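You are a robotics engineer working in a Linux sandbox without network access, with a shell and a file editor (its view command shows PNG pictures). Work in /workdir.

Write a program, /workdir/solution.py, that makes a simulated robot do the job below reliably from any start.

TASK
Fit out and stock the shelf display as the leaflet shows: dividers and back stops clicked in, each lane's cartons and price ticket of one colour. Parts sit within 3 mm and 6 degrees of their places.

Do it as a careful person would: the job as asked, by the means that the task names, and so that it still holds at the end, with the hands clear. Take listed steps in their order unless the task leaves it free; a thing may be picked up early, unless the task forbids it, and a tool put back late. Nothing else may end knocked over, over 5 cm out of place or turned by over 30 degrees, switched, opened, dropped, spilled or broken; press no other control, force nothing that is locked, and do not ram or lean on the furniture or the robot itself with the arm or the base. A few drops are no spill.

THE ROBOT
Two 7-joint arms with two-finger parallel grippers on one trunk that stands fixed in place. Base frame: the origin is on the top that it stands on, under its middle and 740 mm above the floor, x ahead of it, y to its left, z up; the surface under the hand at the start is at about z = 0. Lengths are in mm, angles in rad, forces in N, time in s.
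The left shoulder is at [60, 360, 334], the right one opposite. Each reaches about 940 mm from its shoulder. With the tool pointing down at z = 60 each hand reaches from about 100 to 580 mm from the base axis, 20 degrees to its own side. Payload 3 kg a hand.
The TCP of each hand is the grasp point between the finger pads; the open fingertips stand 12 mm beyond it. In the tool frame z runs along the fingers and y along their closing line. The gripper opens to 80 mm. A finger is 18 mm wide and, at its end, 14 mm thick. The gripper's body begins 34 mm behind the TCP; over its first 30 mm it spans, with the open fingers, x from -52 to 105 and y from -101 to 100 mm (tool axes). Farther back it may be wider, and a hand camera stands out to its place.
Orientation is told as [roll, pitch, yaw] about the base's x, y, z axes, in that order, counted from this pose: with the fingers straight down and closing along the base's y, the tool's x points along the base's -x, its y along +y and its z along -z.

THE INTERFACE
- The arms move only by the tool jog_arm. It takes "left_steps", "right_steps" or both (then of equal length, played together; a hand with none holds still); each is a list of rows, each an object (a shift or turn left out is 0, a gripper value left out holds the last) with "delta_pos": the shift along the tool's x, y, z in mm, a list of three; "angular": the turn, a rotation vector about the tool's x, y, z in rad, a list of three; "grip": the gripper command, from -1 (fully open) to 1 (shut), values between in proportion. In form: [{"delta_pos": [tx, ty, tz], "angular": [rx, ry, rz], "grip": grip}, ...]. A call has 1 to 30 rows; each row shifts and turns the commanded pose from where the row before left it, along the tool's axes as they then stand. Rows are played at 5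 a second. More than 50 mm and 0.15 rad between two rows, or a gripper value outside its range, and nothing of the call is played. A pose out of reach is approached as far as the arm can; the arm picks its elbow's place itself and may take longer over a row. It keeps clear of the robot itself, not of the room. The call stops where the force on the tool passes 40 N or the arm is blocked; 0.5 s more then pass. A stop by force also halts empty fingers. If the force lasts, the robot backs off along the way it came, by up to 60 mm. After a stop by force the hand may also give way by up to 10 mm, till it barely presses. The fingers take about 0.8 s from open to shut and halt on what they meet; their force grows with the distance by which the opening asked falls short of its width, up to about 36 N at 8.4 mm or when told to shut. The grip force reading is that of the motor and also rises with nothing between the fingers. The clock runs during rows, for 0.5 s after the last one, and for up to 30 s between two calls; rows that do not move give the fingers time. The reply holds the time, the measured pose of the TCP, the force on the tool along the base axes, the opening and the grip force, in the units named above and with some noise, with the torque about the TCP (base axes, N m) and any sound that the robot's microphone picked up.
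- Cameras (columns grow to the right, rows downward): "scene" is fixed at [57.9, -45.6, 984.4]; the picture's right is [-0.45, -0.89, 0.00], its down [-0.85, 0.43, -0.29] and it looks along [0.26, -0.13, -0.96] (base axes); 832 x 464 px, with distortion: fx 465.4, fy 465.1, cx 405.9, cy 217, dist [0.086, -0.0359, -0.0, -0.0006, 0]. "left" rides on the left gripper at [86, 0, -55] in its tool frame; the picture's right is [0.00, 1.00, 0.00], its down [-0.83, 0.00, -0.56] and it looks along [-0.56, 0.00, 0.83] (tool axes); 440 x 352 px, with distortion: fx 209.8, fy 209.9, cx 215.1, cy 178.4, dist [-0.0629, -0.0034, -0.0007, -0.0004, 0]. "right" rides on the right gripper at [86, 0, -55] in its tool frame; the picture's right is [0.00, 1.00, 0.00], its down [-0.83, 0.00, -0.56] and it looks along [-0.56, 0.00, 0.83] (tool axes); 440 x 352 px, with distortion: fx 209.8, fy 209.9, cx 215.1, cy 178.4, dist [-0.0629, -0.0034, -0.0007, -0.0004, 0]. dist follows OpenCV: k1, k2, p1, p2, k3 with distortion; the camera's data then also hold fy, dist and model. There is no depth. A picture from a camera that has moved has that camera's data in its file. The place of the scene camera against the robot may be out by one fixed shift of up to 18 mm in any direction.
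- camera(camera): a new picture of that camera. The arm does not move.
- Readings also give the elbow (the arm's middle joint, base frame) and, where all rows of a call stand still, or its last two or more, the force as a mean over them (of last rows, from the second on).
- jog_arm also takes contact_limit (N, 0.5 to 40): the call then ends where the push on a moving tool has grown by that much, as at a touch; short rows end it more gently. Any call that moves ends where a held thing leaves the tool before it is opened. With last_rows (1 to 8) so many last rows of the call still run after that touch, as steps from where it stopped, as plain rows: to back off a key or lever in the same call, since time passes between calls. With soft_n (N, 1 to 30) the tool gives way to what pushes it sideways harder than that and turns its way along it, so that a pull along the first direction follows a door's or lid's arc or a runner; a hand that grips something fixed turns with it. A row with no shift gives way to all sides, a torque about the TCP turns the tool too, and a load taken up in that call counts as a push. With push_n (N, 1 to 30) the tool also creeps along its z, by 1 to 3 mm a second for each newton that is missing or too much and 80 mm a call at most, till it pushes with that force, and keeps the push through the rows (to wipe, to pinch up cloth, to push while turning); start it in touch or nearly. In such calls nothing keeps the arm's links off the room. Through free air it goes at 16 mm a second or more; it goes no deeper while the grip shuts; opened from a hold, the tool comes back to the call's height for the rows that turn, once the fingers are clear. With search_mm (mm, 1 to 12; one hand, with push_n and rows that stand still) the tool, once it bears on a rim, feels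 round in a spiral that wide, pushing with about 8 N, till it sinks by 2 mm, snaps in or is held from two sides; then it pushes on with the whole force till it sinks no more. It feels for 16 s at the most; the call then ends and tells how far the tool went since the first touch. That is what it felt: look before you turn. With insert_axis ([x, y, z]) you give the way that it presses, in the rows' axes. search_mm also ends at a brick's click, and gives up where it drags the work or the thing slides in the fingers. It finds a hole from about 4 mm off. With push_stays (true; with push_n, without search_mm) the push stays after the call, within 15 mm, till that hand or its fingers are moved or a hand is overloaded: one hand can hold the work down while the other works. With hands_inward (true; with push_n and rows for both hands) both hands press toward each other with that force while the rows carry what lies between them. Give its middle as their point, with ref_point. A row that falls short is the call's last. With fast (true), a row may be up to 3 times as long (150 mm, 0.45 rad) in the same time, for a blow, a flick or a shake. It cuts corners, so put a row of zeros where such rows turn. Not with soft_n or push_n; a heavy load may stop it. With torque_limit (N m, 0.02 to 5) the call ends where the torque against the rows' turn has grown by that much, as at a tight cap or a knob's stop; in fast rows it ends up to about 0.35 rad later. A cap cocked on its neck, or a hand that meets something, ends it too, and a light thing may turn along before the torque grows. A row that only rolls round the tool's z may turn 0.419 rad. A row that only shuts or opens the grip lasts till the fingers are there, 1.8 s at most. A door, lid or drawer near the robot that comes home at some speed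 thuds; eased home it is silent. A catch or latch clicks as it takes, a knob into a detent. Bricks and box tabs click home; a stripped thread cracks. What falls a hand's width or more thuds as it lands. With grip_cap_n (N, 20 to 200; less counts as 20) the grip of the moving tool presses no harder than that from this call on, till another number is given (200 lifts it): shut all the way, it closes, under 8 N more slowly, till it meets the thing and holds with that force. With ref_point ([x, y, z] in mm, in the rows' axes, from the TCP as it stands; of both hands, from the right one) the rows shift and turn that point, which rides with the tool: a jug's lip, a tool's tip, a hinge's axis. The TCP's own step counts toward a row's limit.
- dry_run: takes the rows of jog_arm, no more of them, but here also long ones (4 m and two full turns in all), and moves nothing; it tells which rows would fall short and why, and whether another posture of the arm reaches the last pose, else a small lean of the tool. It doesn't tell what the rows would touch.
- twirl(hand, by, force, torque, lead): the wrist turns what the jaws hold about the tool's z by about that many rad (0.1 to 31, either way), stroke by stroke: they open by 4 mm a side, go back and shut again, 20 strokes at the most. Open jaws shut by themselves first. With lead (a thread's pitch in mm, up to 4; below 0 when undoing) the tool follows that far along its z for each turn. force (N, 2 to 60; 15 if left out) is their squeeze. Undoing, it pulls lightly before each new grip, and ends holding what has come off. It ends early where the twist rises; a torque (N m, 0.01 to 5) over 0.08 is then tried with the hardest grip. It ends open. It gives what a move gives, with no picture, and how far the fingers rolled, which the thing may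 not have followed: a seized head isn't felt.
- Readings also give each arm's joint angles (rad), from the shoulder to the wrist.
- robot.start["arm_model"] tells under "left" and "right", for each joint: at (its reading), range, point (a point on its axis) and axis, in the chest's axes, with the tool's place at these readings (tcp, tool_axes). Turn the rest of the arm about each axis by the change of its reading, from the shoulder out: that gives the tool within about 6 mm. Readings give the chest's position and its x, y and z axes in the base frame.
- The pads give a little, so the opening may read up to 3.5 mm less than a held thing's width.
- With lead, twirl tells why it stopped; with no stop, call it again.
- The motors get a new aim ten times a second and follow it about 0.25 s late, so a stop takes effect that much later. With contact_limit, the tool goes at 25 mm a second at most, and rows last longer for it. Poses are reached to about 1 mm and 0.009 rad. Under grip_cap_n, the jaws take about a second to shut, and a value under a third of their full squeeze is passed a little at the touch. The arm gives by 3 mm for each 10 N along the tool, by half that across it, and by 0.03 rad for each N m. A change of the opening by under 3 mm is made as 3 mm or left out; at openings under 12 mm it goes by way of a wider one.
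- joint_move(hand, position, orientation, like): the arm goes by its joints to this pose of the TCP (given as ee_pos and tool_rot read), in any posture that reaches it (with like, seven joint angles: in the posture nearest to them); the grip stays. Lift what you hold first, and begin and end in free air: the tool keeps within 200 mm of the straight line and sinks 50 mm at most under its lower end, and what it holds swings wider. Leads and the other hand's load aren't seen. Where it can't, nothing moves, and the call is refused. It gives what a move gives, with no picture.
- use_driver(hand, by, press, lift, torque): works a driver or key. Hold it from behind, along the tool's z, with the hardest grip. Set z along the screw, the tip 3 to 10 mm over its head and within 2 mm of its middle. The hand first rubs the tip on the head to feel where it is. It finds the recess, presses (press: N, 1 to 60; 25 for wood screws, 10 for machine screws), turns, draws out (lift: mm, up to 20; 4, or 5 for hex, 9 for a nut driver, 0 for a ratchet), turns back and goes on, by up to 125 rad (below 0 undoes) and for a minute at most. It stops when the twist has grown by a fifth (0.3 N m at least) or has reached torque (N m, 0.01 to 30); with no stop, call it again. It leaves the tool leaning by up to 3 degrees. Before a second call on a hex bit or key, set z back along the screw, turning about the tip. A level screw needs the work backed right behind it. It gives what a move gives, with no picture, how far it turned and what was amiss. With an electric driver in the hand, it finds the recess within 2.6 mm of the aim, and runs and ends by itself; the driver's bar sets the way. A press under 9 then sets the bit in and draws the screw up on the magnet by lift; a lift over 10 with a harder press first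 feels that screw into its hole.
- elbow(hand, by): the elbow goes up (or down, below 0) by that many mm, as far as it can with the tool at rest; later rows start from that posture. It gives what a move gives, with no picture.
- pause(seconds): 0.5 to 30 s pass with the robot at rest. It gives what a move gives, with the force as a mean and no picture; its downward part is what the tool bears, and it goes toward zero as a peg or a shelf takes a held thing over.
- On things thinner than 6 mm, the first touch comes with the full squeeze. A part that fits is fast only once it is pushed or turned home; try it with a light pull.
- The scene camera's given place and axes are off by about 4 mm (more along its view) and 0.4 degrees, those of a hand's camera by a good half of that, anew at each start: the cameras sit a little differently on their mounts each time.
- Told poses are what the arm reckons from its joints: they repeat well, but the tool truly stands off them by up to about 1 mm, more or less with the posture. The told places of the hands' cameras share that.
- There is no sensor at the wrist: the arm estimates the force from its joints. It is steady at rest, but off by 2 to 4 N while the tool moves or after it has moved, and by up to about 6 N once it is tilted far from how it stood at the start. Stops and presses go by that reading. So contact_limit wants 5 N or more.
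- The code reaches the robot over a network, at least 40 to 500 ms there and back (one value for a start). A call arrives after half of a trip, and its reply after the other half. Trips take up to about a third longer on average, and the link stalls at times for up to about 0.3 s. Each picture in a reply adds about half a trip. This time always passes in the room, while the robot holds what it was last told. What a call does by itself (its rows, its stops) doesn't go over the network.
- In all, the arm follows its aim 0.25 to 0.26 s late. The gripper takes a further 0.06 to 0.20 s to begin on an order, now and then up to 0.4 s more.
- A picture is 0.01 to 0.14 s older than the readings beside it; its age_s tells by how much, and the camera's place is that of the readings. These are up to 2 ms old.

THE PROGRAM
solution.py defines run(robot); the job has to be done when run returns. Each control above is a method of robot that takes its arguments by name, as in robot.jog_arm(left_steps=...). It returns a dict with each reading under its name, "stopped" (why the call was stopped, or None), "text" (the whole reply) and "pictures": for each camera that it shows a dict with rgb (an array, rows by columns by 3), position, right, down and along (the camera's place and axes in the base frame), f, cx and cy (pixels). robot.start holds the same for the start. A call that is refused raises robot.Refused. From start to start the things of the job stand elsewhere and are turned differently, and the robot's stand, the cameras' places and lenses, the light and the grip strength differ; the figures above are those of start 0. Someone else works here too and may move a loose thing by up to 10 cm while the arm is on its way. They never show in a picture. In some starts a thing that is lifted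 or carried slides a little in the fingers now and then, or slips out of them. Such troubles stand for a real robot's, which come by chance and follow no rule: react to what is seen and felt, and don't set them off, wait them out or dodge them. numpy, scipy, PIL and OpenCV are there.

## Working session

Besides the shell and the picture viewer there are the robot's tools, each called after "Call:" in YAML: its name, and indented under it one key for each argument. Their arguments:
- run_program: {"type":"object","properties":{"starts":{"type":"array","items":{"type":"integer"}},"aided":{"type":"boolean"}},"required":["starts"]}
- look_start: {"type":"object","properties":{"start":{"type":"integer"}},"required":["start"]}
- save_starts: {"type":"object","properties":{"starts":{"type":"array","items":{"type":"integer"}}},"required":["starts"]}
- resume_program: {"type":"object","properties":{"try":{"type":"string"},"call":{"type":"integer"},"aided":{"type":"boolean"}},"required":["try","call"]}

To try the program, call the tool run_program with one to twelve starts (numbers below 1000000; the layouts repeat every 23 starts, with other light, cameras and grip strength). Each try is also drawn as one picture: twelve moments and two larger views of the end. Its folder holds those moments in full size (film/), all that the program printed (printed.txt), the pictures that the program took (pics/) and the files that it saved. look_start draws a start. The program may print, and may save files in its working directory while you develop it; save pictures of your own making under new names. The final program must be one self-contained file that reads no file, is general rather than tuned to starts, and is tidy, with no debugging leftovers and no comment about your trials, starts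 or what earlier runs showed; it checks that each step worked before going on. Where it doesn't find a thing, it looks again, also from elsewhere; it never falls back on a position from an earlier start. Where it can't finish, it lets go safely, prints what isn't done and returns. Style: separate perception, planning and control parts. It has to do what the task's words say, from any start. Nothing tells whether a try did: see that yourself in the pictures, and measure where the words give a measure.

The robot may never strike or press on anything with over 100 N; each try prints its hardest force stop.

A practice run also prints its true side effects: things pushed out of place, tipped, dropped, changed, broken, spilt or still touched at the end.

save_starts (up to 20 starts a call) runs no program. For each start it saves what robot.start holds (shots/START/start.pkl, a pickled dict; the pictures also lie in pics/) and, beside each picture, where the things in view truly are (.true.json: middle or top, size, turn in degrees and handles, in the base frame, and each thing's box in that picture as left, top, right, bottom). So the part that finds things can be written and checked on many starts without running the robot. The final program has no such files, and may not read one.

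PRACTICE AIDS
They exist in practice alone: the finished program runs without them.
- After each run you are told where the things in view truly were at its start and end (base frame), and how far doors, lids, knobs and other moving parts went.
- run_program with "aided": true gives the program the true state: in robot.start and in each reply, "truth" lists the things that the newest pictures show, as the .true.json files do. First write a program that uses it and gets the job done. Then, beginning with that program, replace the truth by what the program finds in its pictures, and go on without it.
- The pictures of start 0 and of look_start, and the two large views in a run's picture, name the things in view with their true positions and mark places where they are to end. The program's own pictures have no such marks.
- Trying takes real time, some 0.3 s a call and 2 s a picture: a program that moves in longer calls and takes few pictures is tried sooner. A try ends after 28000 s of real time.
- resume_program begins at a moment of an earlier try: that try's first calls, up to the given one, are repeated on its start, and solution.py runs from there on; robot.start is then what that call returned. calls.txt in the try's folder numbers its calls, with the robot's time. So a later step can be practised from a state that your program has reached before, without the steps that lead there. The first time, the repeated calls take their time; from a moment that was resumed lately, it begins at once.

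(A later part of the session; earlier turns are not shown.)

```bash
cd /workdir && cat dev/sub.py && python3 - <<'EOF'
exec(open('/workdir/dev/sub.py').read())
sub('h_rig.py','''        self.snaps = 0

''','''        self.snaps = 0
        self.is_cramped = False  # whether the last jog ended at the limits of the arm itself

''','''            self.aim[hand] = some[-1]
            if self.reply["stopped"] or "push_n" in limits:
                here = self.tool(hand)
                on_line = "row's line" in (self.reply["stopped"] or "")
                self.aim[hand] = min(spaced(some, 0.2), key=lambda tool: apart(tool, here)[0]) if on_line else here
            if self.reply["stopped"]:
                return False
        return True
''','''            here, stopped = self.tool(hand), self.reply["stopped"] or ""
            lag = 0 if stopped or "push_n" in limits else apart(here, some[-1])[0]
            self.is_cramped = ("robot's body" in stopped or lag > 8 and "contact_limit" in limits
                               or lag > 2 and any("out of reach" in key for key in self.reply))
            if "row's line" in stopped:
                self.aim[hand] = min(spaced(some, 0.2), key=lambda tool: apart(tool, here)[0])
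            else:
                self.aim[hand] = here if stopped or self.is_cramped or "push_n" in limits else some[-1]
            if stopped or self.is_cramped:
                return False
        return True
''')
sub('e_workplace.py','''        self.parts, self.lost = [], []
''','''        self.parts, self.lost = [], []
        self.out_of_reach = []  # hands, and the spots that they have failed to get to
''')
sub('g_grasps.py','''NUDGE = 1.2 ''','''OUT_OF_REACH_COST = 20.0
NUDGE = 1.2 ''','''        self.finger_room = functools.cache(self._finger_room)
''','''        self.failures = Counter(hand for hand, spot in place.out_of_reach if np.linalg.norm(spot - where[:3, 3]) < 20)
        self.finger_room = functools.cache(self._finger_room)
''','''        return self.spaces[hand].rated_postures([self.where @ grasp.tool], near_work=True)
''','''        return self.spaces[hand].rated_postures([self.where @ grasp.tool], near_work=True)
''','''        return tightness + self.postures(hand, grasp)[1].min(initial=np.inf)
''','''        return tightness + self.postures(hand, grasp)[1].min(initial=np.inf) + OUT_OF_REACH_COST * self.failures[hand]
''','''                    found.append(Access(hand, grasp, opening, height, tools[::-1], joints, costs + tightness + detour))
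                    break
            if found and (found[-1].cost < least[0] + tightness + 1.2 or len(found) > 2):
''','''                    found.append(Access(hand, grasp, opening, height, tools[::-1], joints, costs + extra + detour))
                    break
            if found and (found[-1].cost < least[0] + extra + 1.2 or len(found) > 2):
''','''        found = []
        for height, chains''','''        found, extra = [], tightness + OUT_OF_REACH_COST * self.failures[hand]
        for height, chains''','''PAD_POINTS = grid_of(np.arange(-8.5, 9), [0.0], np.arange(-2.5, 12))  # one to a square mm
''','')
sub('b_robot.py','''          (10, 10, 24, (-16, -9)), (11, 4, 28, (-34, -16)))
''','''          (10, 10, 24, (-16, -9)), (11, 4, 28, (-34, -16)))
PAD_POINTS = grid_of(np.arange(-8.5, 9), [0.0], np.arange(-2.5, 12))  # one to a square mm
''')
sub('g_tasks.py','''        found = cheapest(map(trial, stations()))
''','''        found = cheapest(map(trial, stations()), OUT_OF_REACH_COST)
''')
sub('e_zwatch.py','''        slid = max((fitted(shifted(where, by * down), down, 4.0, 0.15) for by in (3, 10, 17)),
                   key=lambda one: one.match * (one.seen >= ENOUGH_EDGES))
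        return inverse(view.tool) @ (slid if slid.match > still.match + lead else still).pose
''','''        slid = [fitted(shifted(where, by * down), down, 4.0, 0.15) for by in (3, 10, 17)]
        slid = [one for one in slid if one.seen >= ENOUGH_EDGES and one.match > still.match + lead
                and part.kind.boxes.at(one.pose).distance(apply(view.tool, PAD_POINTS)).min() < 0]
        return inverse(view.tool) @ max(slid, key=lambda one: one.match, default=still).pose
''')
sub('k_handler.py','''        if not self._insert(tools, station):
            hold.misses += 1
            hold.part.mishaps[hand, hold.grasp] += 1
            raise Setback(f"the {hold.part.name} did not go home")
        self.rig.set_fingers(hand, max(access.opening, self.rig.opening(hand) + 3.3))
''','''        if not self._insert(tools, station):
            self._check_reach(hand, station)
            hold.misses += 1
            hold.part.mishaps[hand, hold.grasp] += 1
            raise Setback(f"the {hold.part.name} did not go home")
        opening = max(access.opening, self.rig.opening(hand) + 3.3)
        if hold.part.kind is CARTON:
            self._rise_clear(hand, opening)
        self.rig.set_fingers(hand, opening)
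''','''    def _come_down(self, hand, tools):
        self.way_down[hand] = tools
        if not self.rig.jog(hand, *tools[1:], step=5, contact_limit=1.5 * TOUCH):
''','''    def _check_reach(self, hand, station):
        if self.rig.is_cramped:
            self.place.out_of_reach.append((hand, station.where[:3, 3]))
            raise Setback(f"the {hand} arm is too cramped to get down with the {station.part.name}")

    def _rise_clear(self, hand, opening):
        """The fingers overshoot as they open, so between two cartons they first rise just clear of their tops."""
        cartons = Boxes.joined(part.boxes() for part in self.place.parts if part.kind is CARTON)
        fingers = finger_boxes(opening + 2 * OVERSHOOT)
        tools = [shifted(self.rig.aim[hand], rise * Z) for rise in range(13)]
        clear = next((tool for tool in tools if fingers.at(tool).gap(cartons) > 2.4), tools[0])
        if clear is not tools[0]:
            self.rig.jog(hand, clear, step=3)

    def _come_down(self, hand, tools, station):
        self.way_down[hand] = tools
        if not self.rig.jog(hand, *tools[1:], step=5, contact_limit=1.5 * TOUCH):
            self._check_reach(hand, station)
''','''        self._come_down(hand, upper)
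        where =''','''        self._come_down(hand, upper, station)
        where =''','''        self._come_down(hand, upper)
        views''','''        self._come_down(hand, upper, station)
        views''','''        if reached:
            self.rig.set_fingers(hand, 0)
        if not (reached and self._is_gripping(hand, access.grasp)):
''','''        if reached:
            self.rig.set_fingers(hand, 0)
        self._check_reach(hand, station) if not reached else None
        if not (reached and self._is_gripping(hand, access.grasp)):
''','''LONGEST_SLIDE = 24.0 ''','''OVERSHOOT = 2.0  # of a finger that opens from a hold
LONGEST_SLIDE = 24.0 ''')
sub('k_handler.py','''        if reached:
            self.rig.set_fingers(hand, 0)
        self._check_reach(hand, station) if not reached else None
''','''        if reached:
            self.rig.set_fingers(hand, 0)
        else:
            self._check_reach(hand, station)
''')
EOF
dev/tx.sh 25 7 840 880 "PRINT" | head -50
```

```text
def sub(p,*pairs):
    p='/workdir/src/'+p if '/' not in p else p
    s=open(p).read()
    for a,b in zip(pairs[::2],pairs[1::2]):
        assert s.count(a)==1,(p,a,s.count(a))
        s=s.replace(a,b)
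    open(p,'w').write(s)
 844 1534.8 ins [16.9 -11.5 57.1] [3.3 3.8 1.1] row 4 (right hand): the arm was blocked (arm near the robot's body); the commanded pose is now the measured one 
 844 1534.8 SETBACK the orange ticket did not go home
 845 1535.6 jog [216.5 -123.6 108.2] [2.3 4 0.7] row 2 (right hand): the arm was blocked (arm near the robot's body); the commanded pose is now the measured one 
 846 1539.6 RELEAVE [292.1 -355.7 8 -99.9 0.] right c0.2 w48 o62.0 tip[0 2 38.] lean55 n2 h140 q[-0.1 -0.1 0 2.6 0.1 1.6 0.1]
 851 1545.7 held [-0.1 0.1 -0.1 -0.2 0 0.1] [0.63, 0.64, 0.66, 0.65] | true [2.9 -0.1 16.3] dyaw 0 tilt 3/0
 851 1545.7 tray [0 0 0 0 0 0.] m0.65 n40
 853 1552.5 held [-8 -0 5.9 -0 1.2 0.] [0.66, 0.66, 0.78, 0.77] | true [3.6 -0.1 26.1] dyaw -0 tilt 3/1
 853 1552.5 tray [0 0 0 0 0 0.] m0.77 n40
 856 1555.7 ins [0.5 0.5 9.8] [0.4 0.7 -0.1] 
 857 1559.5 ins [0.3 -0 -18.8] [2.9 0.6 0.7] row 16 (right hand): touch 
 858 1576.7 ins [2 -2.1 -21.1] [1 -5.5 7.9] {'push_n': 8, 'search_mm': 3} 
 859 1582.8 ins [1.8 -5.6 -27.5] [2.5 0.3 0.6] {'push_n': 10, 'search_mm': 3} row 10 (right hand): it sank and bears again, or is held from two sides; the commanded pose 
 863 1586.2 locate2 orange ticket [292.1 -355.7] [0 0.7 0 0 0 0.] m0.26 n72 t0.3 v1 | true [-1.7 -0.1 0.] dyaw -0 tilt 14/0
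 863 1586.2 locate5F orange ticket [292.1 -355.7] [0.1 -6.7 -1 -2.8 1.6 0.1] m0.63 n70 t1.0 v1 | true [4.9 -0.8 1.] dyaw -0 tilt 14/3
 863 1586.2 SETBACK the orange ticket is not seen to stand as it was put
 865 1591.2 LOOK AGAIN [292 -356 23.] []
 877 1609.3 base [-0.1 -0.6 -0.1 0 0 0.1] m0.65 n2200
 877 1609.3 rack [0 0 0 0 0 0.] m0.00 n0
 877 1609.3 tray [0.3 -5.5 -0.1 0 0 -0.4] m0.49 n216
 877 1609.3 locate2 divider [304.4 -173.2] [0.2 -0.1 0 0 0 -0.2] m0.61 n115 t0.0 v3 | true [-0.2 66.4 0.] dyaw -0 tilt 0/0
 877 1609.3 locate5F divider [304.4 -173.2] [-1.4 0.5 -0.4 1.4 1.9 -0.8] m0.65 n108 t0.0 v3 | true [-0.3 65.6 0.4] dyaw 0 tilt 0/2
 877 1609.3 locate2 divider [304.7 -239.2] [0.1 0.2 0 0 0 0.] m0.84 n429 t0.0 v3 | true [-0.9 132.3 0.] dyaw -0 tilt 0/0
 877 1609.3 locate5F divider [304.7 -239.2] [-0.1 0.1 0.3 -0.4 0.4 0.2] m0.84 n429 t0.0 v3 | true [-1 132.3 -0.3] dyaw -1 tilt 0/1
 877 1609.3 locate2 back stop [338.5 -206.] [-0.1 0.2 0 0 0 0.9] m0.49 n339 t0.6 v3 
 877 1609.3 locate5F back stop [338.5 -206.] [0.1 1 0.4 0.5 -0 1.4] m0.49 n337 t0.6 v3 
 877 1609.3 locate2 back stop [338.2 -140.] [0 0.1 0 0 0 0.1] m0.19 n24 t0.0 v3 
 877 1609.3 locate5F back stop [338.2 -140.] [-0.4 3 0.9 2.8 0.5 0.3] m0.43 n34 t-0.0 v3 
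 877 1609.3 locate2 fence [240.6 -206.6] [-0.2 0.3 0 0 0 -0.6] m0.75 n116 t0.0 v3 | true [-0.3 0.7 0.] dyaw 0 tilt 0/0
 877 1609.3 locate5F fence [240.6 -206.6] [0.5 -0.2 -0.7 -0.8 -0.4 -0.3] m0.76 n114 t0.0 v3 | true [-0.4 0.2 0.7] dyaw -0 tilt 0/1
 877 1609.3 locate2 fence [240.2 -140.6] [0.6 -0.2 0 0 0 -0.4] m0.74 n101 t0.0 v3 | true [0 0.1 0.] dyaw 0 tilt 0/0
 877 1609.3 locate5F fence [240.2 -140.6] [1.3 1.1 -0.6 2.1 -1.1 -0.5] m0.86 n73 t0.0 v3 | true [-0.6 0.5 0.6] dyaw 0 tilt 0/2
 877 1609.3 locate2 green carton [302 -206.2] [-0.3 -0.1 0 0 0 0.2] m0.49 n276 t0.9 v3 | true [0.1 -0.1 0.] dyaw 0 tilt 0/0
 877 1609.3 locate5F green carton [302 -206.2] [2.3 1.1 0 0.9 -2.2 0.3] m0.51 n274 t0.9 v3 | true [-0.5 1 0.] dyaw 0 tilt 0/2
 877 1609.3 locate2 orange carton [301.7 -140.2] [0.3 0.2 0 0 0 -0.1] m0.46 n127 t0.8 v3 | true [0.1 -0.5 0.] dyaw -0 tilt 0/0
 877 1609.3 locate5F orange carton [301.7 -140.2] [0.5 -4.7 0 -0.7 0 -0.2] m0.60 n132 t0.8 v3 | true [4.5 -0.2 -0.] dyaw -0 tilt 0/1
 877 1609.3 locate2 green carton [265.1 -206.4] [2.2 -0.2 0 0 0 0.] m0.49 n340 t1.0 v3 | true [0.1 -2.4 0.] dyaw -0 tilt 0/0
 877 1609.3 locate5F green carton [265.1 -206.4] [3.3 -2.4 0.1 -1.6 0.6 -0.] m0.59 n337 t1.0 v3 | true [1.2 -0.8 -0.1] dyaw -0 tilt 0/2
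 877 1609.3 locate2 orange carton [264.7 -140.4] [-0.5 0.2 0 0 0 0.5] m0.59 n245 t0.8 v3 | true [0.5 -0 0.] dyaw 0 tilt 0/0
 877 1609.3 locate5F orange carton [264.7 -140.4] [-0.3 4.1 -0.1 2.9 -0.2 1.] m0.59 n230 t0.7 v3 | true [2.4 -0.1 0.1] dyaw -0 tilt 0/3
 877 1609.3 locate2 green ticket [216.6 -206.7] [-0.2 0.2 0 0 0 -0.3] m0.57 n170 t0.9 v3 | true [0.2 -0.6 0.] dyaw -1 tilt 0/0
 877 1609.3 locate5F green ticket [216.6 -206.7] [0.3 0.1 -0.7 -0.2 -1.5 -0.1] m0.58 n169 t0.9 v3 | true [0.3 -0.4 0.7] dyaw -1 tilt 0/1
 877 1609.3 locate6 orange ticket [287.2 -355.2] [-0.1 -0.1 0 0 0 -0.1] m0.48 n216 t0.5 v3 | true [3.9 -0.9 0.] dyaw 0 tilt 14/0
 877 1609.3 CHANGED orange ticket [287.1 -355.1 8 -100.5 0.] | true [3.9 -0.9 0.] dyaw 0 tilt 14/0
 877 1609.3 CARRY orange ticket [287.1 -355.1 8 -100.5 0.] -> [216.2 -140.7 7 90.3 0.] seat cost 4.4
 take left c0.8 w48 o62.0 tip[0 0 16.] lean8 n2 h140 q[0.9 0.9 0.6 1.1 -0.4 1.3 1.2]
 leave left c2.6 w48 o50.4 tip[0 0 16.] lean8 n2 h140 q[1 0.1 0.3 2.3 -0.3 0.7 -1.6]
 880 1617.8 locate5 orange ticket [287.1 -355.1] [-0.2 -0 0 0 0 0.5] m0.47 n72 t-0.0 v1 | true [3.9 -1.2 0.] dyaw -0 tilt 14/0
 880 1617.8 locate5 orange ticket [287.1 -355.1] [-0.2 -0 0 0 0 0.5] m0.47 n72 t-0.0 v1 | true [3.9 -1.2 0.] dyaw -0 tilt 14/0
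```

```bash
cd /workdir && cat dev/why.py dev/plan.py | head -70
```

```text
import collections
def why(W,p,where=None,seat=None,hands=HANDS,taking=True,top=6,grasps=None):
    s=Station(W,p,p.pose if where is None else where,seat=seat); rows=[]; cnt=collections.Counter()
    for g in grasps or GRASPS[p.kind]:
        T=s.where@g.tool
        if T[2,2]>-.45 or (seat and not g.firm): continue
        pal=PALM.at(T); gaps=[pal.gap(b) for b in (s.room,W.things([p]),FOOT_ROOM)]
        fg=finger_boxes(g.width+(5 if taking else 2.4)).at(T).gap(s.fine if taking else s.snug)
        for h in hands:
            Q=postures(h,T,144); Q=Q[np.abs(Q[:,2])<1.6]; sp=s.spaces[h]
            ok=min(gaps)>2 and fg>taking
            if not len(Q): cnt[h,'noik',ok]+=1; continue
            c=sp.clearance(Q,True); k=c.argmax(); q=Q[k]
            pl=sphere_places(h,q); outer=(sp.link>=2)&(sp.link<7)
            rm=(sp.obstacles.distance(pl[outer])-sp.keep_off[outer]); i,j=np.unravel_index(rm.argmin(),rm.shape)
            acc=ok and s.least_cost(h,g,taking)<np.inf and s.access(h,g)
            cnt[h,'ACC' if acc else 'noway' if c[k]>8 and ok else 'arm' if c[k]<=8 else 'hand',ok]+=1
            rows.append((min(min(gaps)-2,fg-taking,c[k]-8)+100*bool(acc),f"{h[0]} w{g.width} tip{apply(g.tool,(0,0,12)).round(0)} z{g.tool[:3,2].round(2)} x{T[:2,0].round(1)} palm room/things/foot {np.round(gaps)} fing {fg:.1f} arm {c[k]:.0f} (L{sp.link[outer][i]} box{j} {rm.min():.0f}) q{q.round(1)} {acc and round(acc.cost,1)}"))
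    print(P(s.where),{f'{k[0][0]}:{k[1]}{"" if k[2] else "-"}':v for k,v in cnt.items()})
    for r in sorted(rows,key=lambda r:-r[0])[:top]: print('  %.0f'%r[0],r[1])
def near(W,xy,kind): return min((p for p in W.parts if p.kind is kind),key=lambda p:np.linalg.norm(p.pose[:2,3]-xy))
def built(n,steps,more=0):
    W=layout(n)
    for k in range(steps+1):
        while d:=next_drag(W):
            if d.slide: W.move(d.source.board,d.slide[-1])
            else: d.source.part.pose=d.target.where
        W=filled(W,STEPS[k][:more if k==steps else 9])
    return W
def whyseat(W,seat,**k):
    p=W.candidates(seat)[0]; why(W,p,W.base@seat.pose,seat,taking=False,**k)
def planview(W,text='',sc=.5):
    im=np.full((int(900*sc),int(1250*sc),3),245,np.uint8)
    def px(p): return np.stack([(550-p[...,1])*sc,(780-p[...,0])*sc],-1)
    def put(B,col,fill=True):
        for c in B.corners():
            h=cv2.convexHull(px(c).round().astype(np.int32)); cv2.fillConvexPoly(im,h,col) if fill else cv2.polylines(im,[h],True,col,1)
    put(W.room()[1:3],(120,120,120)); put(W.room()[3:],(200,200,200)); put(FOOT_ROOM,(210,210,255)); put(TRUNK[:1],(150,150,200))
    for h,T in W.boards.items(): put(h.plate.at(T),(190,170,130))
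    put(BASE_BOXES[:1].at(W.base),(160,160,160)); put(Boxes.spanning((-100,100,-90,-86,0,9)).at(W.base),(255,0,0))
    C={'blue':(40,80,220),'orange':(240,130,20),'green':(30,160,50),'white':(255,255,255),'purple':(150,40,170),'yellow':(230,210,0)}
    for p in W.parts: put(p.boxes(),C[p.colour]); put(p.boxes()[:1],(0,0,0),False)
    cv2.putText(im,str(text),(5,20),0,.7,(255,0,0),2); return im
```

```bash
cd /workdir && cat > /tmp/w1.py <<'EOF'
exec(open('/workdir/dev/load.py').read()); exec(open('/workdir/dev/why.py').read()); exec(open('/workdir/dev/plan.py').read())
np.set_printoptions(precision=1)
ims=[]
W=Run((25,8)).place(400); ims.append(planview(W,8)); p=near(W,(422,-338),FENCE); print(p.pose.round(2)); why(W,p,top=2)
W=Run((25,8)).place(2000); p=near(W,(422,-338),FENCE); print(p.pose.round(2)); why(W,p,top=2)
R=Run((25,12)); W=R.place(710); ims.append(planview(W,12)); p=near(W,(130,-464),CARTON); why(W,p,top=3)
W=R.place(775); ims.append(planview(W,12)); p=near(W,(443,-207),CARTON); print(p.pose.round(2)); why(W,p,top=3)
save(ims,3)
EOF
OMP_NUM_THREADS=1 python3 /tmp/w1.py; grep -A2 CARRY runs/025_start12/trace.txt | sed -E 's/ +/ /g; s/\[ /[/g; s/ \]/]/g; s/\. / /g' | grep -v "^--" | paste - - - | sed -E 's/ q\[[^]]*\]//g' | cut -c1-260 | awk '$1>600'
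```

```text
[[  -0.1   -0.     1.   422.9]
 [   1.    -0.     0.1 -337.1]
 [   0.     1.     0.     1.5]
 [   0.     0.     0.     1. ]]
[ 422.9 -337.1    1.5   96.6   90. ] {'l:noik-': 14, 'r:arm-': 14, 'l:hand-': 2, 'r:hand-': 2}
  -12 l w44 tip[ 0. -1. 10.] z[ 0. -1.  0.] x[-1.  -0.1] palm room/things/foot [ 16. -10. 152.] fing -8.7 arm 65 (L6 box63 65) q[ 1.5  1.6 -1.2  0.7  1.3  1.3  0.9] False
  -12 r w44 tip[ 0. -1. 10.] z[ 0. -1.  0.] x[-1.  -0.1] palm room/things/foot [ 16. -10. 152.] fing -8.7 arm 65 (L6 box63 65) q[ 1.2  0.7 -0.9  2.6  1.4  0.5 -1. ] False
[[  -0.1    0.     1.   422. ]
 [   1.     0.     0.1 -336.9]
 [  -0.     1.    -0.     4.1]
 [   0.     0.     0.     1. ]]
[ 422.  -336.9    4.1   97.2   90.2] {'l:noik-': 14, 'r:arm-': 14, 'l:hand-': 2, 'r:hand-': 2}
  -20 l w44 tip[ 0. -1. 10.] z[ 0. -1.  0.] x[-1.  -0.1] palm room/things/foot [ 18. -18. 151.] fing -8.7 arm 9 (L6 box64 9) q[ 1.5  1.6 -1.2  0.7  1.3  1.3  0.9] False
  -20 r w44 tip[ 0. -1. 10.] z[ 0. -1.  0.] x[-1.  -0.1] palm room/things/foot [ 18. -18. 151.] fing -8.7 arm 9 (L6 box64 9) q[ 1.2  0.7 -0.9  2.6  1.4  0.5 -1. ] False
[ 129.8 -464.     0.    73.7    0. ] {'l:noik-': 274, 'r:noik-': 204, 'r:arm-': 218, 'l:arm-': 166, 'r:hand-': 18}
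  -7 r w50 tip[ 0.  0. 54.] z[ 0.   0.7 -0.7] x[-0.7  0.2] palm room/things/foot [-4. 30.  3.] fing -5.9 arm 12 (L6 box2 12) q[ 1.5  1.6 -1.1  2.9  1.3  1.8 -1.2] False
  -7 r w50 tip[ 0.  0. 54.] z[ 0.   0.7 -0.7] x[ 0.7 -0.2] palm room/things/foot [-4. 30.  8.] fing -5.9 arm 12 (L6 box2 12) q[ 1.5  1.6 -1.1  2.9  1.3  1.8  1.9] False
  -7 r w50 tip[ 0.  0. 61.] z[ 0.   0.7 -0.7] x[-0.7  0.2] palm room/things/foot [-4. 30.  7.] fing -5.9 arm 12 (L6 box2 12) q[ 1.5  1.6 -1.2  2.9  1.2  1.8 -1.2] False
[[  -0.7   -0.     0.7  443. ]
 [   0.7   -0.     0.7 -207.1]
 [   0.     1.     0.    17. ]
 [   0.     0.     0.     1. ]]
[ 443.  -207.1   17.   133.9   90. ] {'l:arm-': 58, 'r:arm-': 66, 'l:noik-': 8, 'l:hand-': 2, 'r:hand-': 2}
  -33 l w34 tip[ 0.  0. 56.] z[-0.5 -0.7 -0.5] x[0.8 0.4] palm room/things/foot [-20. -31. 272.] fing -5.8 arm 36 (L6 box62 36) q[ 0.4  0.9  0.6  1.8  1.4  0.2 -3.2] False
  -33 r w34 tip[ 0.  0. 56.] z[-0.5 -0.7 -0.5] x[0.8 0.4] palm room/things/foot [-20. -31. 272.] fing -5.8 arm 36 (L6 box62 36) q[ 1.4  0.8 -0.7  2.1 -0.1  0.9 -3. ] False
  -33 l w34 tip[ 0.  0. 56.] z[-0.5 -0.7 -0.5] x[-0.8 -0.4] palm room/things/foot [-17. -31. 272.] fing -5.8 arm 36 (L6 box62 36) q[ 0.4  0.9  0.5  1.8  1.4  0.2 -0.1] False
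 608 1325.1 CARRY green carton [408.8 -369.4 0 101.2 0.] -> [383 19 7 77.7 0.] seat cost 2.1	 take right c1.5 w50 o64.0 tip[0 0 54.] lean0 n2 h140	 leave right c0.6 w50 o64.0 tip[0 0 54.] lean0 n2 h140
 642 1384.6 CARRY orange carton [151.1 -80.9 0 4.5 0.] -> [369.6 -46.1 7 77.8 0.] seat cost 2.6	 take left c1.1 w34 o48.0 tip[0 0 62.] lean0 n2 h140	 leave left c1.2 w34 o48.0 tip[0 0 62.] lean0 n2 h140
 680 1457.7 CARRY blue carton [148.8 -441.4 0 131.4 0.] -> [160 23 0 90 0.] rest cost 13.3	 take right c1.7 w34 o70.3 tip[-7 -5 58.] lean60 n2 h140	 leave right c1.4 w34 o70.3 tip[-7 -5 58.] lean60 n2 h140
 706 1510.5 CARRY green carton [463.7 -219.8 0 143.7 0.] -> [418.7 11.8 7 77.8 0.] seat cost 1.3	 take left c0.6 w50 o64.0 tip[0 0 54.] lean0 n2 h140	 leave left c0.6 w50 o64.0 tip[0 0 54.] lean0 n2 h140
 744 1579.1 CARRY orange carton [378.4 -460.6 0 39 0.] -> [405.6 -52.9 7 77.8 0.] seat cost 5.3	 take right c1.8 w50 o64.0 tip[0 -9 75.] lean0 n2 h140	 leave right c2.0 w50 o52.4 tip[0 -9 75.] lean0 n2 h140
 770 1633.5 CARRY tray's clip [263.3 -302.3 8 -90.5 0.] -> [289.3 -309.3 8 -90 0.] rest cost 3.6	 take left c1.7 w26 o31.0 tip[0 0 2.] lean0 n2 h140	 leave left c1.2 w26 o31.0 tip[0 0 2.] lean0 n2 h140
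 790 1678.4 CARRY blue ticket [241.7 -309.4 8 -89.2 0.] -> [438.8 -128 7 77.8 0.] seat cost 3.9	 take left c2.4 w48 o58.0 tip[0 0 16.] lean8 n3 h140	 leave left c0.8 w48 o53.0 tip[0 0 16.] lean8 n2 h140
 821 1736.6 CARRY green ticket [241.2 -234.4 8 -90.3 0.] -> [466.3 1.4 7 77.7 0.] seat cost 2.3	 take left c0.9 w48 o62.0 tip[0 0 16.] lean8 n2 h140	 leave left c0.7 w48 o62.0 tip[0 0 16.] lean8 n2 h140
 849 1791.1 CARRY orange ticket [240.4 -384.6 8 -90.1 0.] -> [452.7 -63.6 7 -102.3 0.] seat cost 5.7	 take left c2.0 w48 o62.0 tip[0 4 22.] lean22 n2 h140	 leave left c1.2 w48 o51.2 tip[0 4 22.] lean22 n2 h140
 879 1848.1 CARRY header [452.5 218 8 -100.1 0.] -> [282.5 -26.2 7 77.8 0.] seat cost 2.1	 take left c0.4 w4 o18.0 tip[0 0 106.] lean0 n2 h140	 leave left c1.6 w4 o18.0 tip[0 0 106.] lean0 n3 h140
```

View /tmp/v.png

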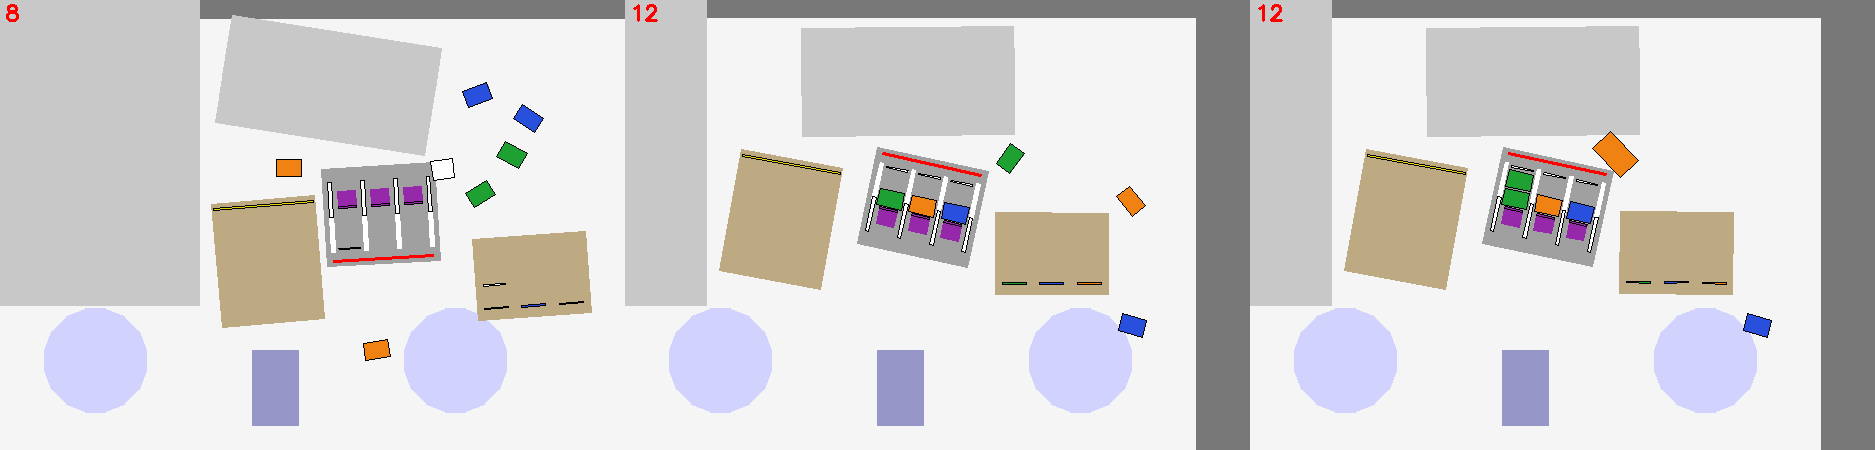

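```bash
cd /workdir && cat > /tmp/sl.py <<'EOF'
exec(open('/workdir/dev/load.py').read())
import re
tot=0
for d in sorted(glob.glob('/workdir/runs/02[0-5]_start*')):
    try: L=pickle.load(open(d+'/log.pkl','rb')); T=open(d+'/trace.txt').read().split('\n')
    except Exception: continue
    nc=sum('CARRY' in l for l in T); out=[]
    for i,l in enumerate(T):
        if 'slipped out' in l:
            n=int(l.split()[0]); j=max(k for k in range(i) if 'CARRY' in T[k]); take=T[j+1].split()
            h=take[1]; E=[e for e in L if int(T[j].split()[0])<e[0]<=n]
            shut=next(e[0] for e in E if e[1]=='jog_arm' and e[2].get(h+'_steps',[{}])[0].get('grip')==1)
            gaps=[(e[0]-shut,e[1][:3],round(e[3][h+'_ee_pos'][2]),e[3][h+'_finger_gap']) for e in E if e[0]>=shut]
            out.append(f"   {l.split('the ')[1][:14]} {' '.join(take[3:9])[:44]} {gaps[-3:]}")
    print(d[-11:],nc,'carries'); [print(o) for o in out]
EOF
python3 /tmp/sl.py | awk '/carries/{c++; n+=$2; h=$0; p=0; next} {if(!p){print h; p=1}; print} END{print c" tries "n" carries"}'
```

```text
/021_start2 48 carries
   orange carton  w50 o64.0 tip[ 0. 0. 60.] [(3, 'jog', 245, 48.8), (4, 'joi', 254, 48.8), (5, 'joi', 249, 31.0)]
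/021_start5 48 carries
   orange carton  w50 o64.0 tip[ 0. 0. 60.] [(1, 'jog', 84, 49.3), (2, 'jog', 102, 49.3), (3, 'jog', 173, 35.4)]
   orange carton  w50 o64.0 tip[ 0. 0. 60.] [(119, 'joi', 770, 48.4), (120, 'joi', 646, 48.4), (121, 'joi', 472, 31.3)]
/022_start2 25 carries
   back stop slip w4 o18.0 tip[ 0. -15. 42.] [(1, 'jog', 74, 3.3), (2, 'jog', 89, 3.3), (3, 'jog', 120, 0.0)]
   blue carton sl w50 o64.0 tip[ 0. 0. 71.] [(1, 'jog', 95, 48.5), (2, 'jog', 104, 48.5), (3, 'jog', 137, 27.1)]
   header slipped w4 o18.0 tip[ 0. 0. 106.] [(2, 'jog', 148, 4.0), (3, 'jog', 290, 4.0), (4, 'joi', 328, 0.0)]
/022_start8 24 carries
   back stop slip w4 o18.0 tip[ 0. -15. 42.] [(2, 'jog', 90, 3.5), (3, 'jog', 223, 3.5), (4, 'joi', 250, 0.0)]
025_start12 24 carries
   divider slippe w7 o21.0 tip[ 0. 9. 31.] [(1, 'jog', 62, 6.9), (2, 'jog', 80, 6.9), (3, 'jog', 105, 0.0)]
   blue carton sl w34 o70.3 tip[-7. -5. 58.] lean60 [(1, 'jog', 75, 38.7), (2, 'jog', 90, 3.2), (3, 'jog', 237, 0.0)]
   orange carton  w50 o64.0 tip[ 0. -9. 75.] [(2, 'jog', 102, 48.5), (3, 'jog', 259, 48.5), (4, 'joi', 295, 30.9)]
025_start15 28 carries
   blue carton sl w50 o64.0 tip[ 0. -9. 75.] [(1, 'jog', 96, 48.7), (2, 'jog', 104, 48.7), (3, 'jog', 148, 26.5)]
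/025_start8 27 carries
   fence slipped  w3 o17.0 tip[ 0. 0. 27.] [(4, 'joi', 270, 2.2), (5, 'joi', 238, 2.2), (6, 'joi', 228, 0.0)]
   orange carton  w34 o48.0 tip[ 0. 0. 62.] [(1, 'jog', 85, 33.5), (2, 'jog', 104, 33.5), (3, 'jog', 187, 21.0)]
29 tries 692 carries
```

```bash
cd /workdir && sed -n 1,135p src/e_finding.py
```

```text
# =============================================================================
# PERCEPTION: finding the bench, the kit and the cameras' true places
# =============================================================================

MAP_STEP = 4.0
MAP_POINTS = np.stack(np.meshgrid(np.arange(-120, 900, MAP_STEP), np.arange(-1300, 640, MAP_STEP), [0.0],
                                  indexing="ij"), -1)[:, :, 0]


def from_above(views, colour, z=0.0):
    """For each view a map of the colour on a level plane; NaN where the view does not show it."""
    points = MAP_POINTS + z * Z
    return np.array([np.where(view.shows(points), view.share_at(colour, points), np.nan) for view in views])


def bench_ends(views):
    """How far the bench's wood is seen to reach ahead and to the right."""
    wood = (np.nan_to_num(from_above(views, "wood")).max(0) > 0.6).astype(np.uint8)
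    wood = cv2.morphologyEx(wood, cv2.MORPH_OPEN, np.ones((7, 7), np.uint8))
    _, labels, stats, _ = cv2.connectedComponentsWithStats(wood)
    wood = np.isin(labels, 1 + np.nonzero(stats[1:, cv2.CC_STAT_AREA] > 1500)[0])
    if not wood.any():
        return 0.0, 0.0
    return MAP_POINTS[wood.sum(1) > 25, 0, 0].max(initial=0.0), MAP_POINTS[0, wood.sum(0) > 25, 1].min(initial=0.0)


def rough_mount(view, told):
    """A hand camera's place on its tool, from where a picture shows the finger pads."""
    view.camera, view.depth[:] = view.tool @ told, np.inf
    traces = Traces(view, pad_edges(view.opening).at(view.tool), reach=20)
    trials = grid_of(np.arange(-6.5, 6.6, 0.5), np.arange(-6.5, 6.6, 0.5), np.arange(-9, 11.1, 1.0))
    slope = -traces.sensitivity(view.eye)[:, :3] @ view.camera[:3, :3]
    return told @ pose(trials[traces.merit(trials @ slope.T).argmax()])


def calibrate(views, mounts, marks, others=Boxes(), pads=4.0):
    """The cameras' mounts that make all views agree on the finger pads and on marks given as (edges, pose)."""
    doubt = np.concatenate([[2.5, 2.5, 3.5, 0.005, 0.005, 0.005]] * 2 + [[3, 3, 0.03]] * len(marks))
    change = np.zeros(len(doubt))

    def mount(hand):
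        own = change[6 * HANDS.index(hand):][:6]
        return mounts[hand] @ pose(own[:3], rot_of(own[3:]))

    for spread in (3, 2.5, 2, 1.5, 1.2, 1):
        square, pull = np.diag(1 / doubt ** 2), -change / doubt ** 2
        for view in views:
            view.camera, depth = view.tool @ mount(view.hand), view.depth
            view.depth = np.full_like(depth, np.inf)
            found = [(Traces(view, pad_edges(view.opening).at(view.tool), reach=5), None)]
            view.depth = depth
            for k, (edges, where) in enumerate(marks):
                placed = edges.at(moved(where, change[12 + 3 * k:][:3] @ FLAT_MOVES))
                found.append((Traces(view, placed, others, reach=5), k))
            for traces, k in found:
                slope, first = np.zeros((len(traces), len(doubt))), 6 * HANDS.index(view.hand)
                slope[:, first:first + 6] = -traces.sensitivity(view.eye) @ np.kron(np.eye(2), view.camera[:3, :3])
                offset, strength = traces.nearest(spread)
                weight = robust_weights(offset, strength, spread)
                if k is None:
                    weight *= pads / sum(other.hand == view.hand for other in views)
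                else:
                    slope[:, 12 + 3 * k:15 + 3 * k] = traces.sensitivity(marks[k][1][:3, 3]) @ FLAT_MOVES.T
                    weight *= 40 / (weight.sum() + 80)
                square, pull = square + slope.T @ (slope * weight[:, None]), pull + slope.T @ (weight * offset)
        change += np.linalg.solve(square, pull)
    return {hand: mount(hand) for hand in HANDS}


def best_places(views, inside, around, yaws, z, count=1):
    """The best poses of a flat grey shape; it and the wood round it are given as boxes."""
    maps = from_above(views, "grey", z)
    vote = (np.nansum(2 * maps - 1, 0) / np.maximum(np.isfinite(maps).sum(0), 1)).astype(np.float32)
    cells = np.arange(-60, 61) * MAP_STEP
    cells = grid_of(cells, cells, [0.0]).reshape(len(cells), len(cells), 3)
    scores = []
    for yaw in yaws:
        shape, whole = (boxes.at(flat_pose(0, 0, yaw)).distance(cells).min(-1) <= 0 for boxes in (inside, around))
        rim = whole & ~shape
        scores.append(cv2.filter2D(vote, -1, shape / shape.sum() - rim / rim.sum(), borderType=cv2.BORDER_CONSTANT))
    scores, found = np.array(scores), []
    for _ in range(count):
        k, i, j = np.unravel_index(scores.argmax(), scores.shape)
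        found.append(flat_pose(*MAP_POINTS[i, j, :2], yaws[k]))
        scores[:, max(i - 25, 0):i + 25, max(j - 25, 0):j + 25] = -9
    return found


def find_base(views):
    plate = BASE_BOXES[:1]
    rough = best_places(views, plate, plate.grown(14), np.arange(36) * np.pi / 36, PLATE, 2)
    views = sorted(views, key=lambda view: -view.shows(apply(rough[0], BASE_EDGES.point)).sum())[:5]
    fits = [fit(BASE_EDGES[::4], BASE_BOXES, guess @ turn, views, (8, 8, 0.06))
            for guess in rough for turn in (np.eye(4), HALF_TURN)]
    best = max(fits, key=lambda found: found.match)
    return best.pose if best.match > 0.25 else None


def find_leaflet(views):
    """The leaflet's pose, and the lanes' colours from left to right as its view from above shows them."""
    rough = best_places(views, Boxes.spanning((-210, 210, 0, 24, -1, 1)), Boxes.spanning((-240, 240, -20, 24, -1, 1)),
                        np.linspace(-0.4, 0.4, 21) - np.pi / 2, 0.0, 3)
    left, right, low, high = LEAFLET_PLAN
    lanes = np.array([grid_of(np.linspace(-5, 5, 4) + (left + right) / 2 + 0.35 * PITCH * lane,
                              low + np.linspace(0.25, 0.55, 6) * (high - low), [0.0]) for lane in (-1, 0, 1)])
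    for guess in rough:
        where = fit(LEAFLET_EDGES, Boxes(), guess, views, (14, 14, 0.04)).pose
        points = apply(where @ LEAFLET_SHEET, lanes)
        seen = np.array([view.shows(points) for view in views])
        shares = {colour: (np.array([view.share_at(colour, points) for view in views]) * seen).sum((0, 2))
                  / np.maximum(seen.sum((0, 2)), 1) for colour in LANE_COLOURS}
        for order in itertools.permutations(LANE_COLOURS):
            if min(shares[colour][lane] for lane, colour in enumerate(order)) > 0.25:
                return where, order
    return None, None


def silhouette(view, boxes):
    """The boxes' shape in the picture, with a margin, and the pixel at which it begins."""
    corners = boxes.corners()
    pixels = np.clip(view.pixels(corners).reshape(-1, 2), -150, 600)
    origin = np.floor(pixels.min(0)).astype(int) - 3
    shape = np.zeros(np.ceil(pixels.max(0) - origin + 4).astype(int)[::-1], np.float32)
    for outline in corners:
        view.paint(shape, outline, 1.0, origin)
    return shape, origin


def rough_poses(view, kind, colour, rests, floor_at):
    """Rough poses at which the kind's silhouette fits the picture's patches of a colour."""
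    vote, found, pad = view.votes(colour), [], 400
    _, _, stats, centres = cv2.connectedComponentsWithStats((vote > 0.2).astype(np.uint8))
    vote = np.pad(vote, pad)
```

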